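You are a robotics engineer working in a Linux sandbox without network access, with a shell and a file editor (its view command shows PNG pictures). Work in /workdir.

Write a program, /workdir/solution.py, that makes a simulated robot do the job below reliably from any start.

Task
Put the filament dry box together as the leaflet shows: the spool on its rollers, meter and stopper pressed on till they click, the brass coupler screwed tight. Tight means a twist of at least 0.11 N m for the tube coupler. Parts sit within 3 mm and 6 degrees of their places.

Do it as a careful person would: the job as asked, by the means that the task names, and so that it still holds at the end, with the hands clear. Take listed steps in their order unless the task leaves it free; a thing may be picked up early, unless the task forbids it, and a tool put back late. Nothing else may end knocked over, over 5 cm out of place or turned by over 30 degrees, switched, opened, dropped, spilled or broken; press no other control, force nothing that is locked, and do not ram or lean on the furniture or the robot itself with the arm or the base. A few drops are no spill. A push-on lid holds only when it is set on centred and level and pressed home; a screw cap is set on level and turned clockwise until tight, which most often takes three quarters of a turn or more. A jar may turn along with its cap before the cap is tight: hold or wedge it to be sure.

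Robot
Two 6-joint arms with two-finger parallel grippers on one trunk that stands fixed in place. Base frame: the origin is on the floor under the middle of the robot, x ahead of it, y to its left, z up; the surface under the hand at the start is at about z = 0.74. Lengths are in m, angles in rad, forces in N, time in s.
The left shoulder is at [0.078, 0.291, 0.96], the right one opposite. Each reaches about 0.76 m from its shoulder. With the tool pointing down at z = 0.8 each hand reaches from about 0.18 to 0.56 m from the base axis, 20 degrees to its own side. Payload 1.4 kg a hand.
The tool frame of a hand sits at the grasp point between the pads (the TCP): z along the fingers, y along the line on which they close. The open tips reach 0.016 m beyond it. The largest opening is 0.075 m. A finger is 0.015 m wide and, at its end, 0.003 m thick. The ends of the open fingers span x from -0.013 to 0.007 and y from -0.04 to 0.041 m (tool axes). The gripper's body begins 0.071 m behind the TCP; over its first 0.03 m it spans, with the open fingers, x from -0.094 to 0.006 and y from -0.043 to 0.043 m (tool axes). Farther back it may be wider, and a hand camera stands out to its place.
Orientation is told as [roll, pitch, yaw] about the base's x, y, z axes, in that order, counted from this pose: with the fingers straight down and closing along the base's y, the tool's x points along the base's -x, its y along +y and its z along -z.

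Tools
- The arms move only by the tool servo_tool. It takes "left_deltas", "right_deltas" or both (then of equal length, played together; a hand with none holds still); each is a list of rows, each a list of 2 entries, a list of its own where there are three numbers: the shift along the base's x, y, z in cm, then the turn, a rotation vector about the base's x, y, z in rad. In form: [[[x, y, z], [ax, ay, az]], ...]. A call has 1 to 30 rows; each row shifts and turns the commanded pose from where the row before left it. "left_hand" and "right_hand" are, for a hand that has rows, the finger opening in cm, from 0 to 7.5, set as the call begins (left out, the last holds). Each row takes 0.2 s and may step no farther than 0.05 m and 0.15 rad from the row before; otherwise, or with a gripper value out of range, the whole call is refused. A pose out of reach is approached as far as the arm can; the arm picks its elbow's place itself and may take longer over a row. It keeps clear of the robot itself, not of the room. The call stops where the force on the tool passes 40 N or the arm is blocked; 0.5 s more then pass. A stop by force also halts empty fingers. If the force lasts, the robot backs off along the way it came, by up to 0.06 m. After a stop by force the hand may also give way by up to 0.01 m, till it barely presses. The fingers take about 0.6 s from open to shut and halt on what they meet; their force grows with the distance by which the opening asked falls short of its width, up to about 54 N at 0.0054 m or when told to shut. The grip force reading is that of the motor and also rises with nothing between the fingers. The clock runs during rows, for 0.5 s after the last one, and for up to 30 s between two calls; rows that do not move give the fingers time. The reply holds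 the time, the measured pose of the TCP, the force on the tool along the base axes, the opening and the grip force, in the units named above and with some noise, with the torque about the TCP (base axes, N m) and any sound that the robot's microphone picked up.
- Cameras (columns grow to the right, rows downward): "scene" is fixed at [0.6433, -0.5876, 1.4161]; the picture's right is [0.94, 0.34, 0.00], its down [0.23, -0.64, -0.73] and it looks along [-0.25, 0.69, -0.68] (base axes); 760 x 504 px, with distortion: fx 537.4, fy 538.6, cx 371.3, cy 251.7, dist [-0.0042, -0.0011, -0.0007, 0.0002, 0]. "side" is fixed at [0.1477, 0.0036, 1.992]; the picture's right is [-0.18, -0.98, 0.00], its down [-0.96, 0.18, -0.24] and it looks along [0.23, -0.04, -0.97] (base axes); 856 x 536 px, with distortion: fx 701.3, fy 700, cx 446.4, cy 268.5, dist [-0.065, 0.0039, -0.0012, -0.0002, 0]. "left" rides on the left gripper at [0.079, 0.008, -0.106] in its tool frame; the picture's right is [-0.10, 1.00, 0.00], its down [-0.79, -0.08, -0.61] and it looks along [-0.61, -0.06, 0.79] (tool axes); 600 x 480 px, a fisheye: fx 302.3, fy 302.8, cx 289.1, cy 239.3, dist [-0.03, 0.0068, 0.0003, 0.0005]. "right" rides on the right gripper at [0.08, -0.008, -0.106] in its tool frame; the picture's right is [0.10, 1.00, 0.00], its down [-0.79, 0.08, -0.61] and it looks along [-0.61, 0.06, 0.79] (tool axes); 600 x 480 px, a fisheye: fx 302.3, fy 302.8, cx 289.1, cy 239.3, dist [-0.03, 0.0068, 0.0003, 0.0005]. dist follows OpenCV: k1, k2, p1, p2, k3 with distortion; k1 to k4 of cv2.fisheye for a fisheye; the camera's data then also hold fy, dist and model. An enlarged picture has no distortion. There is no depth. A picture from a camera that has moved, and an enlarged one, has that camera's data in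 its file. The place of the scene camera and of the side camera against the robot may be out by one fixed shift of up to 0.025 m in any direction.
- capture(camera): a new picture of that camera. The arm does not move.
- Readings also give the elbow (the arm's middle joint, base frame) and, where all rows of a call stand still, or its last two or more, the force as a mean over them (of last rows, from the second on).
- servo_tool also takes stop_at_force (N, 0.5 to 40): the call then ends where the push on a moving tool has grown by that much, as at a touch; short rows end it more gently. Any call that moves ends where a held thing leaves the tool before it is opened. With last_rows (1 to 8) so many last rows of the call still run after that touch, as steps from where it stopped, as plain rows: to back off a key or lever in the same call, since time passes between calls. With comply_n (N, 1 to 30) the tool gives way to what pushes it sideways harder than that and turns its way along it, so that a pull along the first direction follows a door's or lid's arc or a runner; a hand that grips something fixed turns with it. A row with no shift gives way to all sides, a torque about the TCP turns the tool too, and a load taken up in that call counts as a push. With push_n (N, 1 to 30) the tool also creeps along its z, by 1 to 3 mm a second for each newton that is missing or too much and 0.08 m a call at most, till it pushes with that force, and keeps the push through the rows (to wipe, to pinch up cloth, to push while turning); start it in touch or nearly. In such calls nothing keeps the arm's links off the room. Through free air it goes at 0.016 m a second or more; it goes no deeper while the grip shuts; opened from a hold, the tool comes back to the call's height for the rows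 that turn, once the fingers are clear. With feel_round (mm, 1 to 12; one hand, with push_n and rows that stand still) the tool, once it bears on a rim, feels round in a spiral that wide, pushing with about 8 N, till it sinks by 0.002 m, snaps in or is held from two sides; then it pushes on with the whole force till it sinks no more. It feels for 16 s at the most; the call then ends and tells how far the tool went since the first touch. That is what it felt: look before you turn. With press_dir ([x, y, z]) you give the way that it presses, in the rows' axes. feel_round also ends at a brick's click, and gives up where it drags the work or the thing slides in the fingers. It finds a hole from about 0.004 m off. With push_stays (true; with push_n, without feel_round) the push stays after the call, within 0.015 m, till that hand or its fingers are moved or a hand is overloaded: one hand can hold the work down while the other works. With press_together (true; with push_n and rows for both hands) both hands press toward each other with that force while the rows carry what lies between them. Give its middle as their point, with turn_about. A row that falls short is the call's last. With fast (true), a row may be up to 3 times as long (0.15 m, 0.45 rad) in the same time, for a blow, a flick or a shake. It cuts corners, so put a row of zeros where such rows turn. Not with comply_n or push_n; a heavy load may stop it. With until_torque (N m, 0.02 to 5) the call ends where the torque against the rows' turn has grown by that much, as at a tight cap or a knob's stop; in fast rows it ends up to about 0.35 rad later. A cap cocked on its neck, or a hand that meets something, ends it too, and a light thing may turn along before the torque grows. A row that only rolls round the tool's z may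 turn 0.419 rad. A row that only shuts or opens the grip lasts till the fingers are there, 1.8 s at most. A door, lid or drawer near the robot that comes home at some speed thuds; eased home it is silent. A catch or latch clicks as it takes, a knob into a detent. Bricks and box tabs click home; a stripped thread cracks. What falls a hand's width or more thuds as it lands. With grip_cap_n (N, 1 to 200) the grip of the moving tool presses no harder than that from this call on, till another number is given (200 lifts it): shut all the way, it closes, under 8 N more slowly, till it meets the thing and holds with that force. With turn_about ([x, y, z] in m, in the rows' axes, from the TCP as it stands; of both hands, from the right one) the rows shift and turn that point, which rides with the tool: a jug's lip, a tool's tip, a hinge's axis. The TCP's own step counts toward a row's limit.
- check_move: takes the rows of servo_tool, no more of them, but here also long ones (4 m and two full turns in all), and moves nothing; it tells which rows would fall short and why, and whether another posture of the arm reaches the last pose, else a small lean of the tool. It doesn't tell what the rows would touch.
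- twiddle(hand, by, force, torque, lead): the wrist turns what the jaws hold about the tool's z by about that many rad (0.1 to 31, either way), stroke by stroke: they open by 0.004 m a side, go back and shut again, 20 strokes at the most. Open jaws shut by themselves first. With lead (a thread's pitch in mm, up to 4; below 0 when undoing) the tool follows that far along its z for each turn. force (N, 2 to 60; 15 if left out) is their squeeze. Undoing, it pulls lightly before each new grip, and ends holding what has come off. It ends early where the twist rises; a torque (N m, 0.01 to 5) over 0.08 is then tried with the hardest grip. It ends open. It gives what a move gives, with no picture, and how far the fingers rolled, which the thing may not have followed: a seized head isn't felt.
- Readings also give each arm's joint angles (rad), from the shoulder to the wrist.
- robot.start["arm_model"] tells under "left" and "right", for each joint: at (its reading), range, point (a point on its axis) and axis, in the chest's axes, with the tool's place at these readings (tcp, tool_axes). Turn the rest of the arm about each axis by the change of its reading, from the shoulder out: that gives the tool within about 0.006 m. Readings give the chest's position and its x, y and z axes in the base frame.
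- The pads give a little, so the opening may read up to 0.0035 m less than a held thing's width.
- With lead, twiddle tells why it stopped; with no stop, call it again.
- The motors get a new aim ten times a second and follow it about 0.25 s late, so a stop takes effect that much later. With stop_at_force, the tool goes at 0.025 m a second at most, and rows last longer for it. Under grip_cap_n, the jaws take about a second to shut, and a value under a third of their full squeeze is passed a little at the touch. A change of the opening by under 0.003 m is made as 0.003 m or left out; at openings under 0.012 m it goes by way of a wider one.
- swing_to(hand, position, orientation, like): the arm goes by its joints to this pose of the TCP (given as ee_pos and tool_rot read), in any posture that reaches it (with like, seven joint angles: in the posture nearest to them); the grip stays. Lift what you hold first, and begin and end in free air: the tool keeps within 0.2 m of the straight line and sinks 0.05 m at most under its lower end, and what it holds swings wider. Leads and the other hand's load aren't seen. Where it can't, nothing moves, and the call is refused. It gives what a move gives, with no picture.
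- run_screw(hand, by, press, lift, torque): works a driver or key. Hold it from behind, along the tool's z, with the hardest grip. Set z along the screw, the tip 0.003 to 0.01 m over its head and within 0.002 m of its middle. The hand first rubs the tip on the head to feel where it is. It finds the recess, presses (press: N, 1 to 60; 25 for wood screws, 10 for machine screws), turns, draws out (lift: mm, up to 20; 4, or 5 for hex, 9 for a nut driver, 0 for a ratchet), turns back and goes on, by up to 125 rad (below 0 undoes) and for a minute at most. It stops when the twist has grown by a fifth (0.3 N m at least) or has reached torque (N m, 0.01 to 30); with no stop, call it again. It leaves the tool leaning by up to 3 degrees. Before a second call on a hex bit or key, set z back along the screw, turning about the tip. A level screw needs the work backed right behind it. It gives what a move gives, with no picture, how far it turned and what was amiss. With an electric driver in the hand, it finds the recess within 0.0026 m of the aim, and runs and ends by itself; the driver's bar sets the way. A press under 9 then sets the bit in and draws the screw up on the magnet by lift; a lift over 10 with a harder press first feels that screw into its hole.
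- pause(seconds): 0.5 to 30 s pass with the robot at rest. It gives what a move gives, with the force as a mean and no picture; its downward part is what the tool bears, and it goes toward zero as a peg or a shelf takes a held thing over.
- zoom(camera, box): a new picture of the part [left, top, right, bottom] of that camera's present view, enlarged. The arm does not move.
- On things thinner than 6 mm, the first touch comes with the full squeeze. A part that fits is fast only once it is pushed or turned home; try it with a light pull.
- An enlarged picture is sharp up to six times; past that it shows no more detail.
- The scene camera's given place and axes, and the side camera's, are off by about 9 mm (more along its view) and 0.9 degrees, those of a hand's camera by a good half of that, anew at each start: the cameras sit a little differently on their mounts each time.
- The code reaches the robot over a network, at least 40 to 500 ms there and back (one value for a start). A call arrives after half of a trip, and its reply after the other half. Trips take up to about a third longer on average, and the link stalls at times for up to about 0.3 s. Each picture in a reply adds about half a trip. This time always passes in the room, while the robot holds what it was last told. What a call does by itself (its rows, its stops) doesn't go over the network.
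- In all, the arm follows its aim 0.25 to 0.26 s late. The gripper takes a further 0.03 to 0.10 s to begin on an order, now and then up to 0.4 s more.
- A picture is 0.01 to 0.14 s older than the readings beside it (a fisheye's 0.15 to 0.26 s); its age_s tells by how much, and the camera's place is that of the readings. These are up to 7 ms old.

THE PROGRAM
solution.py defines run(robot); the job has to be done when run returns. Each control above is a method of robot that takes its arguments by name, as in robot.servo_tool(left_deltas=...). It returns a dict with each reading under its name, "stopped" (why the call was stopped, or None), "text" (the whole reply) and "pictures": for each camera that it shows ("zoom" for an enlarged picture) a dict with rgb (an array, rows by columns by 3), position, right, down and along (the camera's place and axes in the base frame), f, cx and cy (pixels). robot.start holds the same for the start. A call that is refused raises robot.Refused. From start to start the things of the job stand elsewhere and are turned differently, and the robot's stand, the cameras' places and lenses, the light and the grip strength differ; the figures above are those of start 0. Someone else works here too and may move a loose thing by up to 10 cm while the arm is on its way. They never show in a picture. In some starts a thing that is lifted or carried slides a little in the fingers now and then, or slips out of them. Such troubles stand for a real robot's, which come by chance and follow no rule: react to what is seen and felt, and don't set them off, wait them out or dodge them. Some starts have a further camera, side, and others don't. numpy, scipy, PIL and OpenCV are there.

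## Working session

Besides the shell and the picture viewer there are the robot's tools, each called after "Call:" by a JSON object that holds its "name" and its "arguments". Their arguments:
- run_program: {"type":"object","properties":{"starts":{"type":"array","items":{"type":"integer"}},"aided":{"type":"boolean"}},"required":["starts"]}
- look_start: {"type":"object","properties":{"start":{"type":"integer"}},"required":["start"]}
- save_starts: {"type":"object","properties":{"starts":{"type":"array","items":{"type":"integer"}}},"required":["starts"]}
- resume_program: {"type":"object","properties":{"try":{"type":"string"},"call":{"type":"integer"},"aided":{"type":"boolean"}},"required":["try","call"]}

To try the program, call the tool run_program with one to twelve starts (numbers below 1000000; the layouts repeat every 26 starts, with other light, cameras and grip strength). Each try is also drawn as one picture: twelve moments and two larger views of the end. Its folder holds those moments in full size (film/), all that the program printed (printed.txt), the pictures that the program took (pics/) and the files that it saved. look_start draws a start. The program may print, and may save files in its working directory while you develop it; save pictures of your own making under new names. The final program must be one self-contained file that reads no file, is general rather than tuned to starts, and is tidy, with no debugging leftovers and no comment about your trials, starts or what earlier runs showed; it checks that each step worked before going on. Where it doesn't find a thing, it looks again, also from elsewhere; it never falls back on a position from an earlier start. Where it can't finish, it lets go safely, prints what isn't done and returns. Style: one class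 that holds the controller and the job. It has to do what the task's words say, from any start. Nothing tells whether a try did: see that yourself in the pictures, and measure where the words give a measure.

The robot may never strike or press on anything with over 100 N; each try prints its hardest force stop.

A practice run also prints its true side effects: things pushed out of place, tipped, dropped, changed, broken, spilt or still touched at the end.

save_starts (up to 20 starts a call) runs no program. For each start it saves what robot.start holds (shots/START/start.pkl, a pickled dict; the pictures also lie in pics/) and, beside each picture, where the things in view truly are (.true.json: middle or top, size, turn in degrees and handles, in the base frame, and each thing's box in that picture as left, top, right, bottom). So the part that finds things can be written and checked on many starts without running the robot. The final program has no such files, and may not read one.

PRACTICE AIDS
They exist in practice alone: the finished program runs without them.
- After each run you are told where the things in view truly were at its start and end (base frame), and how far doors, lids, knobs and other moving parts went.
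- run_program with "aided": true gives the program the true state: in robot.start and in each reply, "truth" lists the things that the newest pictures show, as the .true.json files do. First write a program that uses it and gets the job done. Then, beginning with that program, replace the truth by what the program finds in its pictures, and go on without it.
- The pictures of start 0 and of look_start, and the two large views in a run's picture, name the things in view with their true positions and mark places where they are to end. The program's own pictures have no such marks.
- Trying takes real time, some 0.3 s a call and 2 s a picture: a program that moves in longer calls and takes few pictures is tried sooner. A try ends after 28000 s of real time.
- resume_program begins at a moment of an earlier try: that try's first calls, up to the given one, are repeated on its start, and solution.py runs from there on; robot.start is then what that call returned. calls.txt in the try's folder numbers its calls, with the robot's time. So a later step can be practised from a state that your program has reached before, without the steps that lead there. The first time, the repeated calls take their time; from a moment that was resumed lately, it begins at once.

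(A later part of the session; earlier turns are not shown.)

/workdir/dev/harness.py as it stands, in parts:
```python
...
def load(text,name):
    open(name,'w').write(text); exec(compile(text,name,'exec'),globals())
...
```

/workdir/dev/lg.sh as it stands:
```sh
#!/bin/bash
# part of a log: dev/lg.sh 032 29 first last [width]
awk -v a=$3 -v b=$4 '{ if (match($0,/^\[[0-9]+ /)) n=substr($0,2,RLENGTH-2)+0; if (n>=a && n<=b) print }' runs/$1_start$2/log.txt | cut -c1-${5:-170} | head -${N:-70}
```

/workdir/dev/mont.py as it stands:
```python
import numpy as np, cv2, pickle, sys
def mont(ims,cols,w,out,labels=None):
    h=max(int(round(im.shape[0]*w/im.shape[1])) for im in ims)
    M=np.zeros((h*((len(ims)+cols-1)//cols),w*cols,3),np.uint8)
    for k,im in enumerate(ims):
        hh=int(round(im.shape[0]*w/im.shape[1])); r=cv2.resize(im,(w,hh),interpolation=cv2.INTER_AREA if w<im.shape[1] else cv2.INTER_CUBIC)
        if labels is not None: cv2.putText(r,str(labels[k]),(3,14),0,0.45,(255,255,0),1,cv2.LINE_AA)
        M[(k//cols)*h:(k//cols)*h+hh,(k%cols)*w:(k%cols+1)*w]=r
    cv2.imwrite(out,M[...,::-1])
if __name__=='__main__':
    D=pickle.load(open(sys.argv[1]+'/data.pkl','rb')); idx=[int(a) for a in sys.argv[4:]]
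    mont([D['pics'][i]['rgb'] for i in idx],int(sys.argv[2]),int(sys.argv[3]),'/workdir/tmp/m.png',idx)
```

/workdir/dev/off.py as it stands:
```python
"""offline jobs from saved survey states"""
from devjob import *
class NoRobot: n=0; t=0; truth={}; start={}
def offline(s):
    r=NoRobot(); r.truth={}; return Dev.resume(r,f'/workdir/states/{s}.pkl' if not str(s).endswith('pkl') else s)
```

```bash
cd /workdir && ls runs/043_start25 | head -30; cat dev/harness.py; cat dev/devjob.py | head -150
```

```text
calls.txt
film
film.png
loaded.py
log.txt
o_0042_hood.jpg
o_0045_hood.jpg
o_0049_hold.jpg
o_0051_hold.jpg
o_0052_base.jpg
o_0054_hold.jpg
o_0055_base.jpg
o_0057_hold.jpg
o_0058_base.jpg
o_0060_hold.jpg
o_0061_base.jpg
o_0063_hold.jpg
o_0064_base.jpg
o_0070_hold.jpg
o_0071_base.jpg
o_0077_hold.jpg
o_0078_base.jpg
o_0081_hold.jpg
o_0082_base.jpg
o_0087_hold.jpg
o_0088_base.jpg
o_0092_base.jpg
o_0092_hood.jpg
o_0095_meter.jpg
o_0099_meter.jpg
"""dev harness: loads src/*.py, records replies, replays them"""
import sys,os,glob,pickle,time,traceback,shutil
os.environ.setdefault('OPENBLAS_NUM_THREADS','1')
sys.path.insert(0,'/workdir/dev')
SRC=os.environ.get('SRC','/workdir/src')
SOURCE=''.join(open(f).read() for f in sorted(glob.glob(SRC+'/[a-y]*.py')))
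def load(text,name):
    open(name,'w').write(text); exec(compile(text,name,'exec'),globals())
load(SOURCE,os.path.abspath('loaded.py') if '/runs/' in os.getcwd() else '/workdir/tmp/loaded.py')
cv2.setNumThreads(1)
np.set_printoptions(suppress=True,precision=1,linewidth=170)
NAMES={'roller base':'base','clear hood':'hood','sample spool':'spool','spool roller':'roller','desiccant cartridge':'cartridge','humidity meter':'meter','outlet stopper':'stopper','tube coupler':'coupler','dry box leaflet':'leaflet','shirt basket':'basket'}
class Tap:
    """wraps the robot; keeps replies (without pixels) and the newest truth"""
    def __init__(s,robot):
        s.r=robot; s.start=robot.start; s.Refused=robot.Refused; s.log=[]; s.truth={}; s.n=0; s.t=0; s.note(robot.start)
    def note(s,r):
        s.t=r.get('t',s.t); new={}
        for t in r.get('truth') or []:
            if t['name'] in NAMES: new.setdefault(NAMES[t['name']],[]).append(t)
        for k,v in new.items():
            if k in('roller','cartridge') and len(v)<2:
                v=v+sorted(s.truth.get(k,[]),key=lambda t:-length(np.subtract(t['centre'],v[0]['centre'])))[:1]
            s.truth[k]=v
    def __getattr__(s,name):
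        def f(**k):
            s.n+=1
            try: r=getattr(s.r,name)(**k)
            except s.Refused as e: s.log.append((name,k,str(e))); raise
            c=dict(r)
            if 'pictures' in c: c['pictures']={a:{x:y for x,y in p.items() if x!='rgb'} for a,p in c['pictures'].items()}
            s.log.append((name,k,c)); s.note(r); return r
        return f
    def save(s): pickle.dump(dict(start=dict(s.start),log=s.log),open('tape.pkl','wb'))
class Done(BaseException): pass
class Replay:
    class Refused(Exception): pass
    def __init__(s,folder,stop=10**9):
        d=pickle.load(open(folder+'/tape.pkl','rb')); s.start=d['start']; s.log=d['log']; s.i=0; s.folder=folder; s.stop=stop
        s.files=[f for f in sorted(glob.glob(folder+'/pics/*.png'),key=lambda f:int(os.path.basename(f).split('_')[0])) if not os.path.basename(f).startswith('000_')]
        s.files=s.files[-sum(len(r.get('pictures') or {}) for _,_,r in s.log if not isinstance(r,str)):]
    def __getattr__(s,name):
        def f(**k):
            if s.i>=min(len(s.log),s.stop): raise Done('end of tape')
            n,kk,r=s.log[s.i]; s.i+=1
            if n!=name: raise Done(f'diverged at {s.i}: {name} vs {n}')
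            if isinstance(r,str): raise s.Refused(r)
            r=dict(r)
            if r.get('pictures'): r['pictures']={a:{**p,'rgb':cv2.imread(s.files.pop(0))[...,::-1].copy()} for a,p in r['pictures'].items()}
            return r
        return f
def centre_of(thing,frame=None):
    frame=thing.pose if frame is None else frame
    return carry(frame,thing.kind.shape.centre)
def overlay(view,items,k=1,crop=False):
    im=np.clip(view.rgb.astype(np.float32)*170/np.exp(view.tone[1]),0,255).astype(np.uint8)
    im=cv2.resize(im,None,fx=k,fy=k,interpolation=cv2.INTER_CUBIC); allp=[]
    for n,(model,frame) in enumerate(items):
        pixel=length(carry(frame,model.centre)-view.pose[:3,3])/view.lens['f']
        e=visible_edges(model,frame,view,max(.3*MM,pixel*.5),int(np.clip(length(model.high-model.low)/pixel*k*1.2,60,900)),[it for j,it in enumerate(items) if j!=n])
        px=(project(view.lens,carry(inverse(view.pose)@frame,e.points))+.5)*k-.5; allp.append(px)
        for x,y in px: cv2.circle(im,(int(x*16),int(y*16)),16,(255,0,255),-1,cv2.LINE_AA,4)
    if crop and sum(map(len,allp))>5:
        a=np.concatenate(allp); c=(a.min(0)+a.max(0))/2; h=int((a.max(0)-a.min(0)).max()*.6+12)
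        im=cv2.getRectSubPix(im,(2*h,2*h),(float(int(c[0]))+.5,float(int(c[1]))+.5))
    return im
from mont import mont
"""logging subclass + checkpoints"""
from harness import *
import harness, io
class P(pickle.Pickler):
    def persistent_id(s,o):
        if isinstance(o,Record) and 'voxel' in vars(o): return 'upset' if o is UPSET_METER else o.name
class U(pickle.Unpickler):
    def persistent_load(s,p): return UPSET_METER if p=='upset' else KINDS[p]
def mm(v): return np.round(np.asarray(v)*1000,1)
_fit=harness.fit; LAST=[None]
def fit_logged(*a,**k):
    LAST[0]=_fit(*a,**k); return LAST[0]
harness.fit=fit_logged
_cand=harness.candidates
def cand_logged(kind,views,area,levels,things,*a):
    t0=time.process_time(); r=_cand(kind,views,area,levels,things,*a)
    print('    cand',kind.name,len(levels),'levels',f'{time.process_time()-t0:.0f}s',[(round(c.support*100),round(c.score*100),mm(c.pose[:3,3]).round().astype(int).tolist()) for c in r[:3]]); return r
harness.candidates=cand_logged
class Dev(DryBoxJob):
    verbose=1
    def log(s,*a): print(f'[{s.robot.n} {s.robot.t:.0f}s]',*a)
    def save(s,tag):
        d={k:v for k,v in vars(s).items() if k not in('robot','reply','heard','_v','_press')}
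        for v in s.views: v.blurs={}
        if tag!='survey': d['views']=[]
        d['_n']=s.robot.n; d['_truth']=s.robot.truth
        P(open(f'state_{tag}.pkl','wb')).dump(d); s.log('checkpoint',tag)
    @classmethod
    def resume(cls,tap,path):
        s=cls.__new__(cls); d=U(open(path,'rb')).load(); tap.n=d.pop('_n'); tap.truth={**d.pop('_truth'),**tap.truth}
        vars(s).update(d); s.robot=tap; s.heard=''; s.reply=tap.start
        for t in s.things.values(): t.fast=getattr(t,'fast',False); t.turned=getattr(t,'turned',0.)
        for a in s.arms: a.mishaps=getattr(a,'mishaps',[]); a.adrift=getattr(a,'adrift',False)
        return s
    def shot(s,tag,view,items):
        cv2.imwrite(f'o_{s.robot.n:04d}_{tag}.jpg',overlay(view,items)[...,::-1])
    def refit(s,thing,view,*a,**k):
        p=thing.pose; r=super().refit(thing,view,*a,**k); f=LAST[0]
        s.log('  refit',thing.name,f'sup {f.support:.2f} seen {f.seen:.2f} moved',mm(between(p,f.pose)))
        s.shot(thing.name.replace(' ',''),view,[(thing.kind.shape,f.pose)]); return r
    def best_fit(s,*a):
        LAST[0]=r=super().best_fit(*a); return r
    def sight_fingers(s,arm,views):
        r=super().sight_fingers(arm,views); s.log('  fingers',arm.name,f'{r:.2f}',mm(between(arm.reported_mount,arm.mount))); return r
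    def orient(s,thing,views):
        p=thing.pose; super().orient(thing,views); a=length(between(p,thing.pose)[3:])/DEG
        if a>1: s.log('  ORIENT',thing.name,f'by {a:.0f} now {np.arccos(np.clip(thing.pose[2,2],-1,1))/DEG:.0f}',[t['tilt'] for t in s.robot.truth.get(thing.name,[])])
    def judge(s,arm,thing):
        r=super().judge(arm,thing); m=s.misfit(thing); s.log('  judge',thing.name,r,mm(m[:2]),f'{m[2]/DEG:.1f}deg',thing.fast,f'{thing.turned:.2f}',s.truth_rel(thing.kind.name)); return r
    def best_poke(s,thing):
        r=super().best_poke(thing); s.log('PRESS',thing.name,r.arm.name,f'cost {r.cost:.2f} tilt {np.arccos(-r.poke[2,2])/DEG:.0f}'); return r
    def entered(s,thing):
        r=super().entered(thing); m=s.misfit(thing); s.log('  entered',r,mm(m[:2]),f'{m[2]/DEG:.1f}deg',s.truth_rel(thing.kind.name)); return r
    def inspect(s,parts):
        s.log('INSPECT',[p.name for p in parts]); return super().inspect(parts)
    def close_up(s,*a):
        s._v=super().close_up(*a); return s._v
    def check_hold(s,arm):
        g=arm.grasp; super().check_hold(arm); f=LAST[0]
        s.log('  hold',f'open {arm.opening*1000:.1f} sup {f.support:.2f} seen {f.seen:.2f} moved',mm(between(g,arm.grasp)))
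        s.shot('hold',s._v,[(arm.held.kind.shape,f.pose)])
    def off(s,arm,frame): return mm(arm.held.pose[:3,3]-frame[:3,3])
    def dip(s,arm,carrier,seat):
        super().dip(arm,carrier,seat); s.log('  dip: off',s.off(arm,carrier.pose@seat),'rim',mm(arm.held.kind.rim))
    def bear_down(s,arm):
        s._press=(true_tool(arm),TIPS)
        try: return super().bear_down(arm)
        finally: s._press=None
    _press=None
    def send(s,arm,*a,**k):
        r=super().send(arm,*a,**k)
        if s._press:
            T,p=s._press; N=true_tool(arm); s.log('   press',mm(carry(N,p)-carry(T,p)),mm(between(T,N)[3:]),'F',arm.force,'T',mm(arm.torque),'lead',mm(arm.command-arm.joints).round())
        return r
    def drive(s,arm,*a,**k):
        p=true_tool(arm); r=super().drive(arm,*a,**k)
        if sys._getframe(1).f_code.co_name=='screw': s.log('  stroke',len(a[0]),mm(between(p,true_tool(arm))),'F',arm.force,'T',mm(arm.torque),s.tr())
        return r
    def tr(s):
        T=s.robot.truth; return [(T[n][0]['yaw'],T[n][0]['centre'][2]) for n in('coupler','hood') if n in T]
    def install(s,thing):
        if is_home(thing) and not s.lost: return
        super().install(thing); s.log('PLACED',thing.name,s.truth_rel(thing.kind.name))
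    def settle(s,arm,goal,point=PAD,*a,**k):
        n=s.robot.n; fl=k.get('fall',a[2] if len(a)>2 else Z)
        def e():
            d=carry(goal,point)-carry(true_tool(arm),point); d[:2]-=fl[:2]/fl[2]*d[2]; return mm(np.r_[d,between(true_tool(arm),goal)[3:]])
        e0=e()
        r=super().settle(arm,goal,point,*a,**k); s.log('  settle',e0[:3],'->',e(),s.robot.n-n,'steps'); return r
    def find(s,thing):
        s.log('FIND',thing.name,mm(thing.pose[:3,3])); super().find(thing); s.log('  found',mm(centre_of(thing)),'z-axis',thing.pose[:3,2].round(2).tolist(),[(t['centre'],t['tilt']) for t in s.robot.truth.get(thing.kind.name,[])])
    def grasp(s,plan):
        thing=plan.thing; t=thing.pose@plan.grip; s.log('TAKE',thing.name,plan.arm.name,f'cost {plan.cost:.2f} width {plan.width*1000:.0f} tilt {np.arccos(-t[2,2])/DEG:.0f} to {plan.carrier.name}'); super().grasp(plan)
    def lower(s,arm,frame,*a):
        n=s.robot.n; super().lower(arm,frame,*a); s.log('  lower: off',s.off(arm,frame),'F',arm.force,s.robot.n-n,'steps')
    def read(s,reply):
        super().read(reply); s.watch()
        t=reply.get('text','')
        if reply.get('stopped') or 'heard' in t or 'out of reach' in t: s.log('  !!',[l.replace('; the commanded pose is now the measured one','.') for l in t.split('\n') if not l.startswith(('left_','right_','chest','t:','left joints','right joints'))])
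    def watch(s):
        old=getattr(s,'_seen',None) or {}; s._seen={k:[np.array(t['centre']) for t in v] for k,v in s.robot.truth.items()}
        busy=[a.held.kind.name for a in s.arms if a.held is not None]; last=getattr(s,'_busy',{}); last.update({b:s.robot.n for b in busy}); s._busy=last
        for k,v in s._seen.items():
            if k in s.things and s.things[k].carrier is not None and k!='hood' or k+' 1' in s.things and s.things[k+' 2'].carrier is not None: continue
            for p in v:
                if k in old and len(old[k])==len(v) and s.robot.n-last.get(k,-9)>1 and min(length(p-o) for o in old[k])>0.006: s.log('  MOVED',k,'to',mm(p),'from',[mm(o).tolist() for o in old[k]])
    def truth_rel(s,name):
        T=s.robot.truth; b=T['base'][0]; B=standing(np.array(b['centre'])-[0,0,.0145],b['yaw']*DEG)
        return [(mm(carry(inverse(B),t['centre'])).tolist(),t['yaw']-b['yaw'],t['tilt']) for t in T.get(name,[])]
def start(robot,state=None):
    sys.stdout=open('log.txt','w',buffering=1)
    tap=Tap(robot); return Dev.resume(tap,state) if state else Dev(tap)
```

```bash
cd /workdir && cat tmp/t_rep.py; cat tmp/t_m2.py; cat bak/sol_late.py
```

```text
import sys,os; sys.path[:0]=['/workdir/dev','/workdir/tmp']
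from off import *
os.chdir('/workdir/tmp')
def replay_from(folder,state):
    job=offline(f'{folder}/{state}'); n=job.robot.n; R=Replay(folder)
    R.files=R.files[sum(len(r.get('pictures') or {}) for _,_,r in R.log[:n] if not isinstance(r,str)):]; R.i=n
    job.robot=Tap(R); job.robot.n=n; job.robot.truth={}; job.reply=[r for _,_,r in R.log[:n] if 'left_ee_pos' in r][-1]; return job
if __name__=='__main__':
  for s,st in(('1','416'),('13','242'),('106','446'),('110','294')):
    job=replay_from('/workdir/runs/039_start'+s,f'state_hood{st}.pkl'); hood=job.things['hood']
    job.settle=lambda *a,**k: (_ for _ in ()).throw(Done('x'))
    try: job.advance(hood)
    except (Done,Trouble) as e: print(e)
    print(mm(centre_of(hood)),job.robot.truth.get('hood'))
from t_rep import *
def run_to(job,n):
    """plays the tape up to call n; returns the view of that call"""
    R=job.robot.r
    while True:
        name,k,r=R.log[R.i]; rep=getattr(job.robot,name)(**k)
        if name=='servo_tool':
            arm=[a for a in job.arms if a.name+'_deltas' in k][0]; T=link_frames(arm.command)[-1]
            for d,w in k[arm.name+'_deltas']: T=nudged(T,np.r_[np.array(d)/100,w])
            arm.command=solve_joints(T); job.read(rep)
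        elif name=='swing_to': job.read(rep)
        if R.i==n:
            arm=[a for a in job.arms if a.name==k['camera']][0]; p=rep['pictures']['zoom']
            return job.posed(Record(rgb=p['rgb'],lens={q:p[q] for q in('f','cx','cy')},arm=arm,joints=arm.joints,opening=arm.opening))
if __name__=='__main__':
  ims=[]
  for s,st,n in((17,88,149),(19,59,89),(4,73,106),(10,59,88)):
    job=replay_from(f'/workdir/runs/042_start{s}','state_survey.pkl'); v=run_to(job,n); m=job.things['meter']; t=job.robot.truth['meter'][0]
    p=v.arm; tool=true_tool(p); ax=tool[:3,1]
    c=v.pose[:3,3]+v.pose[:3,:3]@unit(np.array([(300-v.lens['cx'])/v.lens['f'],(300-v.lens['cy'])/v.lens['f'],1]))*length(t['centre']+Z*.006-v.pose[:3,3])
    for sg in(1,-1):
        m.pose=shift(c)@spin(ax*sg*20*DEG)@spin(Z*1.); job.refit(m,v,(.004,.08)); job.orient(m,[v]); print(s,round(heading(m.pose)/DEG),t['yaw'],round(np.arccos(m.pose[2,2])/DEG))
        ims.append(overlay(v,[(m.kind.shape,m.pose)]))
  mont(ims,4,300,'m.png')
import sys; sys.path.insert(0,'/workdir/dev')
from devjob import *
_gone=harness.is_gone
def gone(thing,*a):
    r=_gone(thing,*a)
    if r: print('    STRAY',thing.name,f'{LAST[0].support:.2f} {LAST[0].seen:.2f}')
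    return r
harness.is_gone=gone
class T(Dev):
    """lets the late parts fall, to try the recovery"""
    def assemble(s):
        s.dropped=[]; s.survey(); s.save('survey'); s.dice=np.random.default_rng(int(s.robot.start['pictures']['left']['rgb'].sum()))
        s.fetching=lambda: cheapest([]); harness.ATTEMPTS=7
        s.install(s.things['hood'])
        for name in ('meter','coupler','stopper'):
            try: s.install(s.things[name])
            except Trouble as e:
                s.log('GAVE UP',name,s.robot.truth.get(name)); s.lost=[]; s.unseen=[]; s.things[name].pose=shift(-Z)
    def screw(s,arm): return True
    def press(s,thing): thing.fast=True
    def save(s,tag):
        f=vars(s).pop('fetching',None); super().save(tag)
        if f: s.fetching=f
    def drive(s,arm,path,*a,**k):
        t=arm.held
        if t is not None and sys._getframe(1).f_code.co_name=='travel' and sys._getframe(2).f_code.co_name=='insert' and t.name in FASTENED and s.dropped.count(t.name)<2:
            s.dropped.append(t.name); path=np.array(path)
            n=max(2,int(len(path)*s.dice.uniform(.15,.95)))
            super().drive(arm,path[:n],*a,**k); s.log('DROP',t.name,mm(centre_of(t)).round()); arm.held=None; arm.load=0.
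            super().drive(arm,path[n:n+2] if len(path)>n else path[-1:],**{arm.name+'_hand':min(arm.opening*100+1.5,7.5)})
            raise s.missing(t,'was let fall')
        return super().drive(arm,path,*a,**k)
    def plan(s,thing):
        try: return super().plan(thing)
        except Trouble: s.save('noplan%d'%s.robot.n); raise
    def find(s,thing):
        s.save('find%d'%s.robot.n); super().find(thing)
    @contextlib.contextmanager
    def trying(s):
        with super().trying():
            try: yield
            except ValueError: traceback.print_exc(file=sys.stdout); raise
def run(robot):
    sys.stdout=open('log.txt','w',buffering=1)
    job=T(Tap(robot))
    try: job.run()
    except Exception: traceback.print_exc(file=sys.stdout)
    finally: job.robot.save(); job.save('end'); print('CPU',time.process_time())
```

```bash
cd /workdir/tmp && cat > t_body.py <<'E'
from t_rep import *
d=pickle.load(open('/workdir/runs/043_start25/tape.pkl','rb'))
np.set_printoptions(precision=3)
for i in range(118,140):
    n,k,r=d['log'][i]
    if isinstance(r,str): print(i+1,n,'REFUSED',r); continue
    if 'left_ee_pos' in r:
        rows=k.get('left_deltas',[])
        print(i+1,n,[x for x in k if 'deltas' in x],len(rows),np.sum([x[0] for x in rows],0) if rows else '',r['left_ee_pos'],r['left_tool_rot'],'elbow',r['left_elbow'],'J',r['left_joint angles'],r['stopped'])
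print(r['right_ee_pos'],r['right_elbow'])
E
python t_body.py; ls ../runs/043_start25/film ../runs/043_start25/*.pkl
```

```text
120 servo_tool ['right_deltas'] 0  [0.2351, 0.4918, 0.9773] [-0.012, 0.088, 0.841] elbow [0.108, 0.354, 1.2191] J [-0.84, 0.199, 0.0, 1.635, 1.395, 1.557, 0.002] None
121 servo_tool ['left_deltas'] 30 [ 26.453 -28.391  -2.256] [0.4903, 0.212, 0.9548] [0.264, -0.045, -1.447] elbow [0.1949, 0.2549, 1.1939] J [0.319, 0.48, 0.0, 1.354, 1.051, 1.644, -1.131] None
122 servo_tool ['left_deltas'] 30 [-20.435 -46.51  -15.926] [0.2947, -0.2511, 0.7995] [0.407, 0.26, -3.018] elbow [0.1298, 0.0609, 1.0921] J [1.286, 1.049, 0.0, 1.122, 0.52, 1.742, -1.826] None
124 servo_tool ['left_deltas'] 5 [ 0.076 -1.392 -2.107] [0.3025, -0.2642, 0.7817] [0.433, 0.428, -2.946] elbow [0.1241, 0.0441, 1.0624] J [1.326, 1.175, 0.0, 1.026, 0.456, 1.934, -1.806] None
125 servo_tool ['left_deltas'] 3 [-0.583 -0.298 -0.161] [0.3026, -0.2642, 0.7818] [0.433, 0.429, -2.946] elbow [0.1241, 0.0441, 1.0624] J [1.326, 1.175, 0.0, 1.025, 0.456, 1.936, -1.806] None
126 swing_to [] 0  [0.3038, -0.2639, 0.7823] [0.433, 0.429, -2.946] elbow [0.1241, 0.0441, 1.0624] J [1.325, 1.175, 0.0, 1.023, 0.457, 1.936, -1.808] None
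127 servo_tool ['left_deltas'] 2 [0.232 0.073 0.045] [0.305, -0.2636, 0.7825] [0.433, 0.43, -2.944] elbow [0.125, 0.0451, 1.062] J [1.323, 1.175, 0.0, 1.023, 0.457, 1.936, -1.808] None
128 servo_tool ['left_deltas'] 1 [0. 0. 0.] [0.3051, -0.2635, 0.7825] [0.433, 0.43, -2.943] elbow [0.125, 0.0451, 1.062] J [1.323, 1.175, 0.0, 1.023, 0.457, 1.936, -1.808] None
129 servo_tool ['left_deltas'] 10 [-2.519  1.907  5.047] [0.3039, -0.2588, 0.7892] [0.436, 0.438, -2.931] elbow [0.1232, 0.048, 1.0702] J [1.326, 1.141, 0.0, 1.065, 0.447, 1.95, -1.798] None
130 swing_to [] 0  [0.3049, -0.2583, 0.788] [0.435, 0.438, -2.929] elbow [0.123, 0.0468, 1.0688] J [1.325, 1.145, 0.0, 1.063, 0.447, 1.951, -1.798] None
131 servo_tool ['left_deltas'] 2 [ 0.199  0.095 -0.118] [0.3058, -0.2577, 0.7879] [0.435, 0.438, -2.927] elbow [0.1239, 0.0471, 1.069] J [1.323, 1.145, 0.0, 1.063, 0.447, 1.951, -1.798] None
132 servo_tool ['left_deltas'] 1 [0. 0. 0.] [0.3058, -0.2577, 0.7878] [0.435, 0.438, -2.927] elbow [0.1239, 0.0471, 1.069] J [1.323, 1.147, 0.0, 1.063, 0.449, 1.951, -1.798] None
133 servo_tool ['left_deltas'] 10 [-2.597  1.902  4.95 ] [0.3045, -0.2533, 0.7941] [0.443, 0.447, -2.913] elbow [0.122, 0.051, 1.0759] J [1.326, 1.114, 0.0, 1.107, 0.431, 1.963, -1.787] None
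134 swing_to [] 0  [0.3054, -0.2528, 0.7931] [0.441, 0.447, -2.913] elbow [0.123, 0.0503, 1.0759] J [1.325, 1.117, 0.0, 1.105, 0.431, 1.965, -1.789] None
135 servo_tool ['left_deltas'] 2 [ 0.183  0.089 -0.102] [0.3065, -0.2522, 0.793] [0.441, 0.447, -2.911] elbow [0.123, 0.0503, 1.0759] J [1.323, 1.117, 0.0, 1.105, 0.431, 1.965, -1.789] None
136 servo_tool ['left_deltas'] 1 [0. 0. 0.] [0.3065, -0.2522, 0.7929] [0.44, 0.447, -2.911] elbow [0.123, 0.0503, 1.0759] J [1.323, 1.117, 0.0, 1.105, 0.431, 1.965, -1.789] None
137 servo_tool ['left_deltas'] 10 [-2.606  1.913  4.905] [0.3054, -0.2455, 0.7983] [0.44, 0.459, -2.897] elbow [0.1212, 0.0538, 1.0831] J [1.326, 1.086, 0.0, 1.15, 0.422, 1.983, -1.778] None
138 swing_to [] 0  [0.3063, -0.2453, 0.7973] [0.438, 0.461, -2.897] elbow [0.122, 0.054, 1.0819] J [1.325, 1.089, 0.0, 1.147, 0.422, 1.984, -1.78] None
139 servo_tool ['left_deltas'] 2 [ 0.171  0.057 -0.089] [0.3072, -0.2447, 0.797] [0.438, 0.461, -2.895] elbow [0.122, 0.054, 1.0819] J [1.323, 1.089, 0.0, 1.147, 0.422, 1.984, -1.78] None
140 servo_tool ['left_deltas'] 1 [0. 0. 0.] [0.3072, -0.2447, 0.797] [0.438, 0.461, -2.895] elbow [0.122, 0.054, 1.0819] J [1.323, 1.089, 0.0, 1.147, 0.422, 1.984, -1.78] None
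[0.255, -0.4977, 0.9841] [0.105, -0.346, 1.2202]
../runs/043_start25/state_end.pkl
../runs/043_start25/state_find109.pkl
../runs/043_start25/state_survey.pkl
../runs/043_start25/tape.pkl

../runs/043_start25/film:
00_0s.png
01_16s.png
02_34s.png
03_56s.png
04_80s.png
05_139s.png
06_180s.png
07_212s.png
08_250s.png
09_306s.png
10_359s.png
11_399s.png
```

View /workdir/runs/043_start25/film.png

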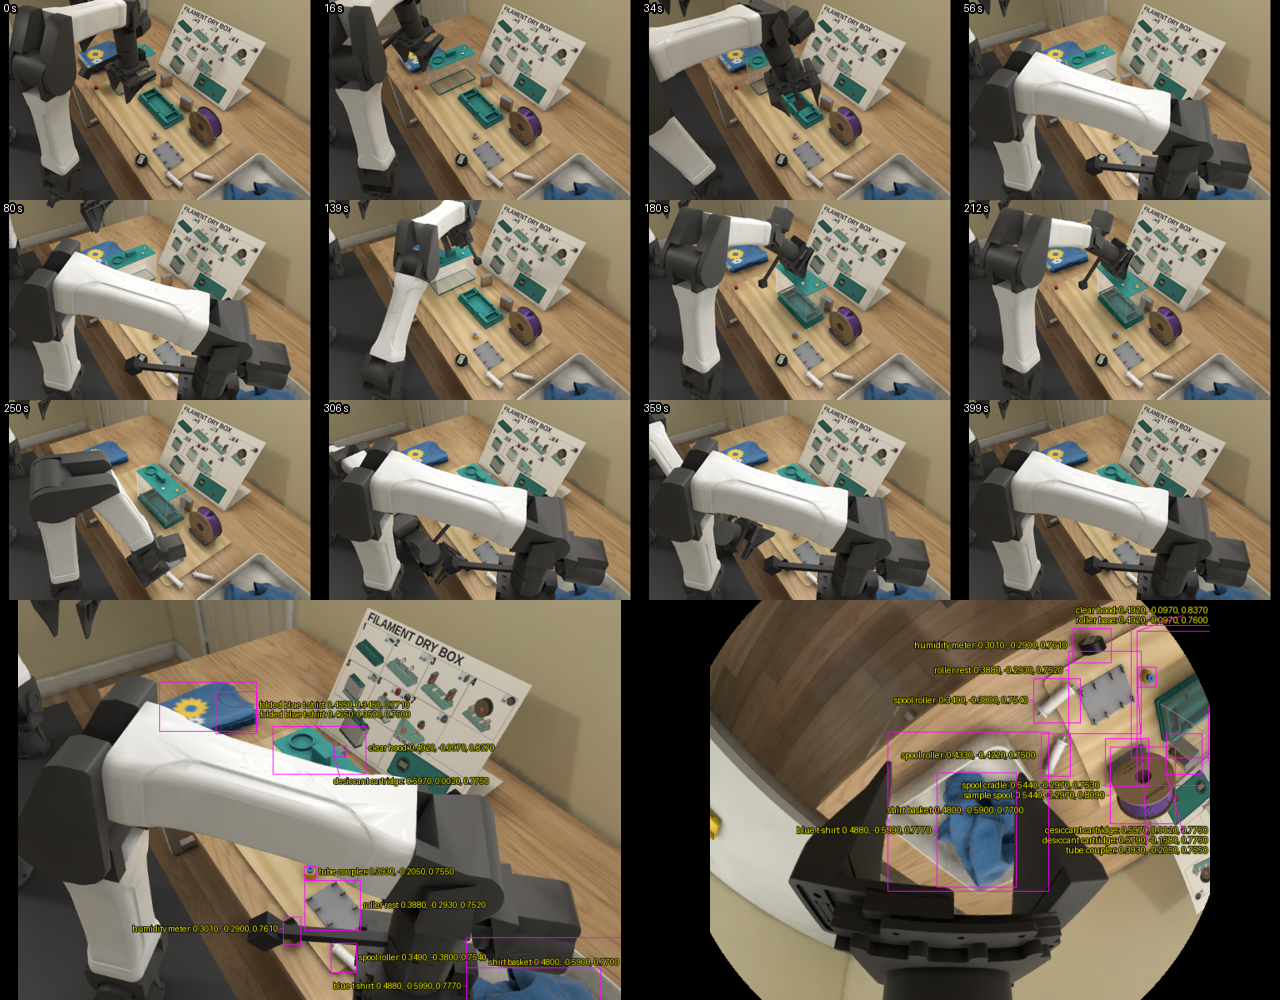

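```bash
cd /workdir && grep -l "robot's body" runs/*/log.txt runs/*/printed.txt 2>/dev/null | head -30; grep -h "out of reach" runs/03[2-9]*/log.txt runs/04[12]*/log.txt 2>/dev/null | cut -c1-220 | head -20; cd tmp; cat > t_elb.py <<'E'
import pickle,glob,numpy as np,sys
sys.path[:0]=['/workdir/dev']
for f in sorted(glob.glob('/workdir/runs/0[34]*/tape.pkl')):
    try: d=pickle.load(open(f,'rb'))
    except Exception as e: continue
    best=(9,)
    for i,(n,k,r) in enumerate(d['log']):
        if isinstance(r,dict) and 'left_elbow' in r:
            for a in('left','right'):
                e=r[a+'_elbow']; q=(round(float(np.hypot(e[0],e[1])),3),a,i,e,r[a+'_joint angles'][:2])
                if q<best: best=q
    if best[0]<0.175: print(f.split('/')[3],best)
E
python t_elb.py
```

```text
runs/023_start8/log.txt
runs/032_start49/log.txt
runs/041_start14/log.txt
runs/043_start25/log.txt
runs/006_start13/printed.txt
[55 164s]   !! ["left hand out of reach, approached as far as the arm can: row 1 (row 1: the arm would meet the robot's body; short by 0.004 m and 0.035 rad)"]
Trying again: the left arm was stopped (out of reach).
[68 199s]   !! ["left hand out of reach, approached as far as the arm can: row 1 (row 1: the arm would meet the robot's body; short by 0.003 m and 0.017 rad)"]
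Trying again: the left arm was stopped (out of reach).
[676 1239s]   !! ['left hand out of reach, approached as far as the arm can: row 8 (row 8: joint 4 at its end (1 is at the shoulder); short by 0.006 m and 0.0 rad)']
Trying again: the left arm was stopped (out of reach).
[541 996s]   !! ['right hand out of reach, approached as far as the arm can: row 7 (row 7: joint 6 at its end (1 is at the shoulder); short by 0.007 m and 0.017 rad)']
Trying again: the right arm was stopped (out of reach).
[482 1228s]   !! ["left hand out of reach, approached as far as the arm can: row 4 (row 4: the arm would meet the robot's body; short by 0.005 m and 0.0 rad)"]
Trying again: the left arm was stopped (out of reach).
030_start11 (0.173, 'right', 145, [0.152, -0.082, 1.1111], [1.169, 0.962])
030_start20 (0.136, 'left', 746, [0.1149, 0.0731, 1.115], [1.332, 0.942])
031_start42 (0.144, 'left', 1082, [0.099, 0.105, 1.1538], [1.37, 0.744])
032_start32 (0.163, 'left', 29, [0.13, 0.0979, 1.1391], [1.239, 0.826])
032_start49 (0.166, 'left', 63, [0.1501, 0.071, 1.0968], [1.197, 1.028])
032_start68 (0.147, 'right', 378, [0.1109, -0.0971, 1.144], [1.325, 0.799])
034_start39 (0.159, 'right', 38, [0.13, -0.0911, 1.1321], [1.248, 0.859])
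034_start47 (0.148, 'left', 507, [0.0948, 0.114, 1.1629], [1.384, 0.696])
034_start55 (0.139, 'left', 638, [0.0829, 0.1119, 1.1631], [1.449, 0.695])
039_start1 (0.167, 'left', 87, [0.096, 0.1369, 1.1789], [1.356, 0.59])
041_start0 (0.157, 'right', 300, [0.1491, -0.0479, 1.0521], [1.232, 1.216])
041_start14 (0.147, 'left', 340, [0.1397, 0.0467, 1.0591], [1.265, 1.187])
041_start18 (0.143, 'left', 169, [0.1081, 0.0941, 1.1411], [1.342, 0.813])
041_start20 (0.16, 'right', 355, [0.1071, -0.119, 1.1649], [1.318, 0.684])
041_start23 (0.152, 'left', 196, [0.108, 0.1071, 1.155], [1.326, 0.742])
041_start3 (0.149, 'left', 541, [0.099, 0.111, 1.159], [1.365, 0.716])
041_start5 (0.149, 'left', 489, [0.0988, 0.1119, 1.1599], [1.365, 0.712])
041_start8 (0.156, 'left', 344, [0.0912, 0.126, 1.1721], [1.393, 0.635])
042_start15 (0.174, 'right', 87, [0.1442, -0.0981, 1.1341], [1.176, 0.85])
042_start17 (0.168, 'left', 117, [0.133, 0.1019, 1.142], [1.216, 0.81])
042_start2 (0.159, 'right', 227, [0.141, -0.0729, 1.104], [1.227, 0.993])
043_start13 (0.146, 'right', 363, [0.1343, -0.056, 1.0809], [1.274, 1.094])
043_start18 (0.148, 'right', 446, [0.1369, -0.0551, 1.0759], [1.265, 1.117])
043_start21 (0.159, 'left', 470, [0.1399, 0.0762, 1.1091], [1.229, 0.97])
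043_start25 (0.132, 'left', 123, [0.1241, 0.0441, 1.0624], [1.326, 1.175])
043_start9 (0.161, 'left', 122, [0.1401, 0.0789, 1.1131], [1.225, 0.953])
```

```bash
cd /workdir/tmp; bash ../dev/lg.sh 2>/dev/null; cd /workdir; bash dev/lg.sh 041 14 470 500 200; cd tmp; cat > t_body.py <<'E'
import pickle,sys,numpy as np
d=pickle.load(open(f'/workdir/runs/{sys.argv[1]}/tape.pkl','rb'))
np.set_printoptions(precision=3,suppress=True)
for i in range(int(sys.argv[2])-1,int(sys.argv[3])):
    n,k,r=d['log'][i]
    if isinstance(r,str): print(i+1,n,'REFUSED',r); continue
    if 'left_ee_pos' in r:
        a=sys.argv[4]; rows=k.get(a+'_deltas',[])
        print(i+1,n,len(rows),np.sum([x[0] for x in rows],0) if rows else '',r[a+'_ee_pos'],r[a+'_tool_rot'],'elbow',r[a+'_elbow'],'J',r[a+'_joint angles'],r['stopped'])
E
python t_body.py 041_start14 479 486 left; python t_body.py 032_start49 53 58 left
```

```text
[474 1184s]   found [342.7 344.3 812.1] z-axis [0.02, 0.95, 0.3] [([0.343, 0.337, 0.814], 72)]
[474 1184s] TAKE meter left cost 1.64 width 41 tilt 24 to board
[479 1224s]   refit meter sup 0.69 seen 0.94 moved [ -0.6   2.4   4.7 -39.5 -26.5 -55.9]
[481 1227s]   settle [ 2.4 -2.4  0.5] -> [-0.8 -0.8  0.2  6.   9.5  0.2] 1 steps
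[482 1228s]   !! ["left hand out of reach, approached as far as the arm can: row 4 (row 4: the arm would meet the robot's body; short by 0.005 m and 0.0 rad)"]
Trying again: the left arm was stopped (out of reach).
[486 1233s] TAKE hood left cost 0.81 width 44 tilt 32 to base
[489 1251s]   refit hood sup 0.36 seen 0.75 moved [-8.2 -3.5  6.  -6.9 13.3  2.5]
[489 1251s]   ORIENT hood by 180 now 73 [72]
Trying again: the hood lies otherwise than it seemed.
[489 1251s] TAKE hood left cost 0.82 width 44 tilt 33 to base
[491 1264s]   refit hood sup 0.39 seen 0.74 moved [-0.3  0.2  1.2  0.2  0.8 -1.3]
[492 1270s]   settle [ 0.8 -0.   0.3] -> [ 0.8 -0.   0.3 -1.7  1.5  0. ] 0 steps
[494 1271s]   refit hood sup 0.36 seen 0.73 moved [ 0.   0.5 -1.   3.6  0.5  0.5]
[494 1271s]   settle [ 0.1  0.1 -1.1] -> [ 0.1  0.1 -1.1 -3.3  1.  -1. ] 0 steps
[497 1279s]   hold open 43.7 sup 0.37 seen 0.73 moved [ 0.7 -0.4 -0.4  4.3  2.   2.8]
[500 1294s]   hold open 43.7 sup 0.43 seen 0.73 moved [-0.1 -0.1  0.3  0.2 -1.5 -0.2]
480 servo_tool 4 [ 0.502  1.651 -0.984] [0.1931, 0.2088, 0.7894] [0.181, 0.314, -0.548] elbow [0.1571, 0.2179, 1.2009] J [0.7, 0.419, 0.0, 2.307, 0.752, 1.705, 0.145] None
481 servo_tool 3 [ 0.244 -0.202  0.066] [0.1963, 0.2073, 0.79] [0.178, 0.291, -0.55] elbow [0.1549, 0.2208, 1.2029] J [0.696, 0.403, 0.0, 2.313, 0.738, 1.705, 0.14] None
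482 servo_tool 6 [-0.908  1.025 -2.511] [0.1933, 0.2123, 0.7744] [0.178, 0.299, -0.548] elbow [0.1641, 0.2138, 1.1979] J [0.688, 0.45, 0.0, 2.34, 0.67, 1.707, 0.134] None
483 swing_to 0  [0.1935, 0.2118, 0.7744] [0.176, 0.297, -0.548] elbow [0.1641, 0.2138, 1.1979] J [0.688, 0.449, 0.0, 2.34, 0.67, 1.705, 0.134] None
484 servo_tool 2 [ 0.009 -0.062 -0.002] [0.1932, 0.2111, 0.7744] [0.176, 0.297, -0.55] elbow [0.1641, 0.2138, 1.1979] J [0.689, 0.449, 0.0, 2.34, 0.67, 1.705, 0.136] None
485 servo_tool 1 [0. 0. 0.] [0.1931, 0.211, 0.7744] [0.176, 0.297, -0.55] elbow [0.1641, 0.2138, 1.1979] J [0.691, 0.449, 0.0, 2.34, 0.67, 1.705, 0.136] None
486 servo_tool 10 [ 0.711 -2.421  4.783] [0.1988, 0.1945, 0.816] [0.176, 0.299, -0.55] elbow [0.144, 0.2261, 1.207] J [0.724, 0.356, 0.0, 2.236, 0.874, 1.693, 0.168] None
53 servo_tool 3 [-0.085 -0.219 -0.339] [0.1952, -0.2023, 0.7682] [-0.251, 0.197, -0.044] elbow [0.1682, 0.063, 1.0689] J [1.143, 1.143, 0.0, 0.984, 0.873, 1.285, 1.143] None
54 servo_tool 3 [-0.112 -0.216 -0.333] [0.1953, -0.2025, 0.7682] [-0.253, 0.201, -0.043] elbow [0.1682, 0.063, 1.0689] J [1.141, 1.145, 0.0, 0.984, 0.873, 1.281, 1.145] None
55 servo_tool 3 [-0.12  -0.079 -0.373] [0.1953, -0.2025, 0.7682] [-0.253, 0.201, -0.043] elbow [0.1682, 0.063, 1.0689] J [1.141, 1.145, 0.0, 0.983, 0.873, 1.281, 1.145] None
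56 swing_to 0  [0.1962, -0.2015, 0.7688] [-0.252, 0.201, -0.043] elbow [0.1689, 0.0641, 1.0701] J [1.14, 1.143, 0.0, 0.983, 0.876, 1.281, 1.141] None
57 servo_tool 2 [0.197 0.134 0.058] [0.1973, -0.2012, 0.769] [-0.251, 0.201, -0.042] elbow [0.1689, 0.0641, 1.0701] J [1.138, 1.143, 0.0, 0.983, 0.878, 1.281, 1.141] None
58 servo_tool 1 [0. 0. 0.] [0.1976, -0.2047, 0.7706] [-0.267, 0.201, -0.045] elbow [0.1689, 0.0641, 1.0701] J [1.138, 1.143, 0.0, 0.981, 0.866, 1.274, 1.143] None
```

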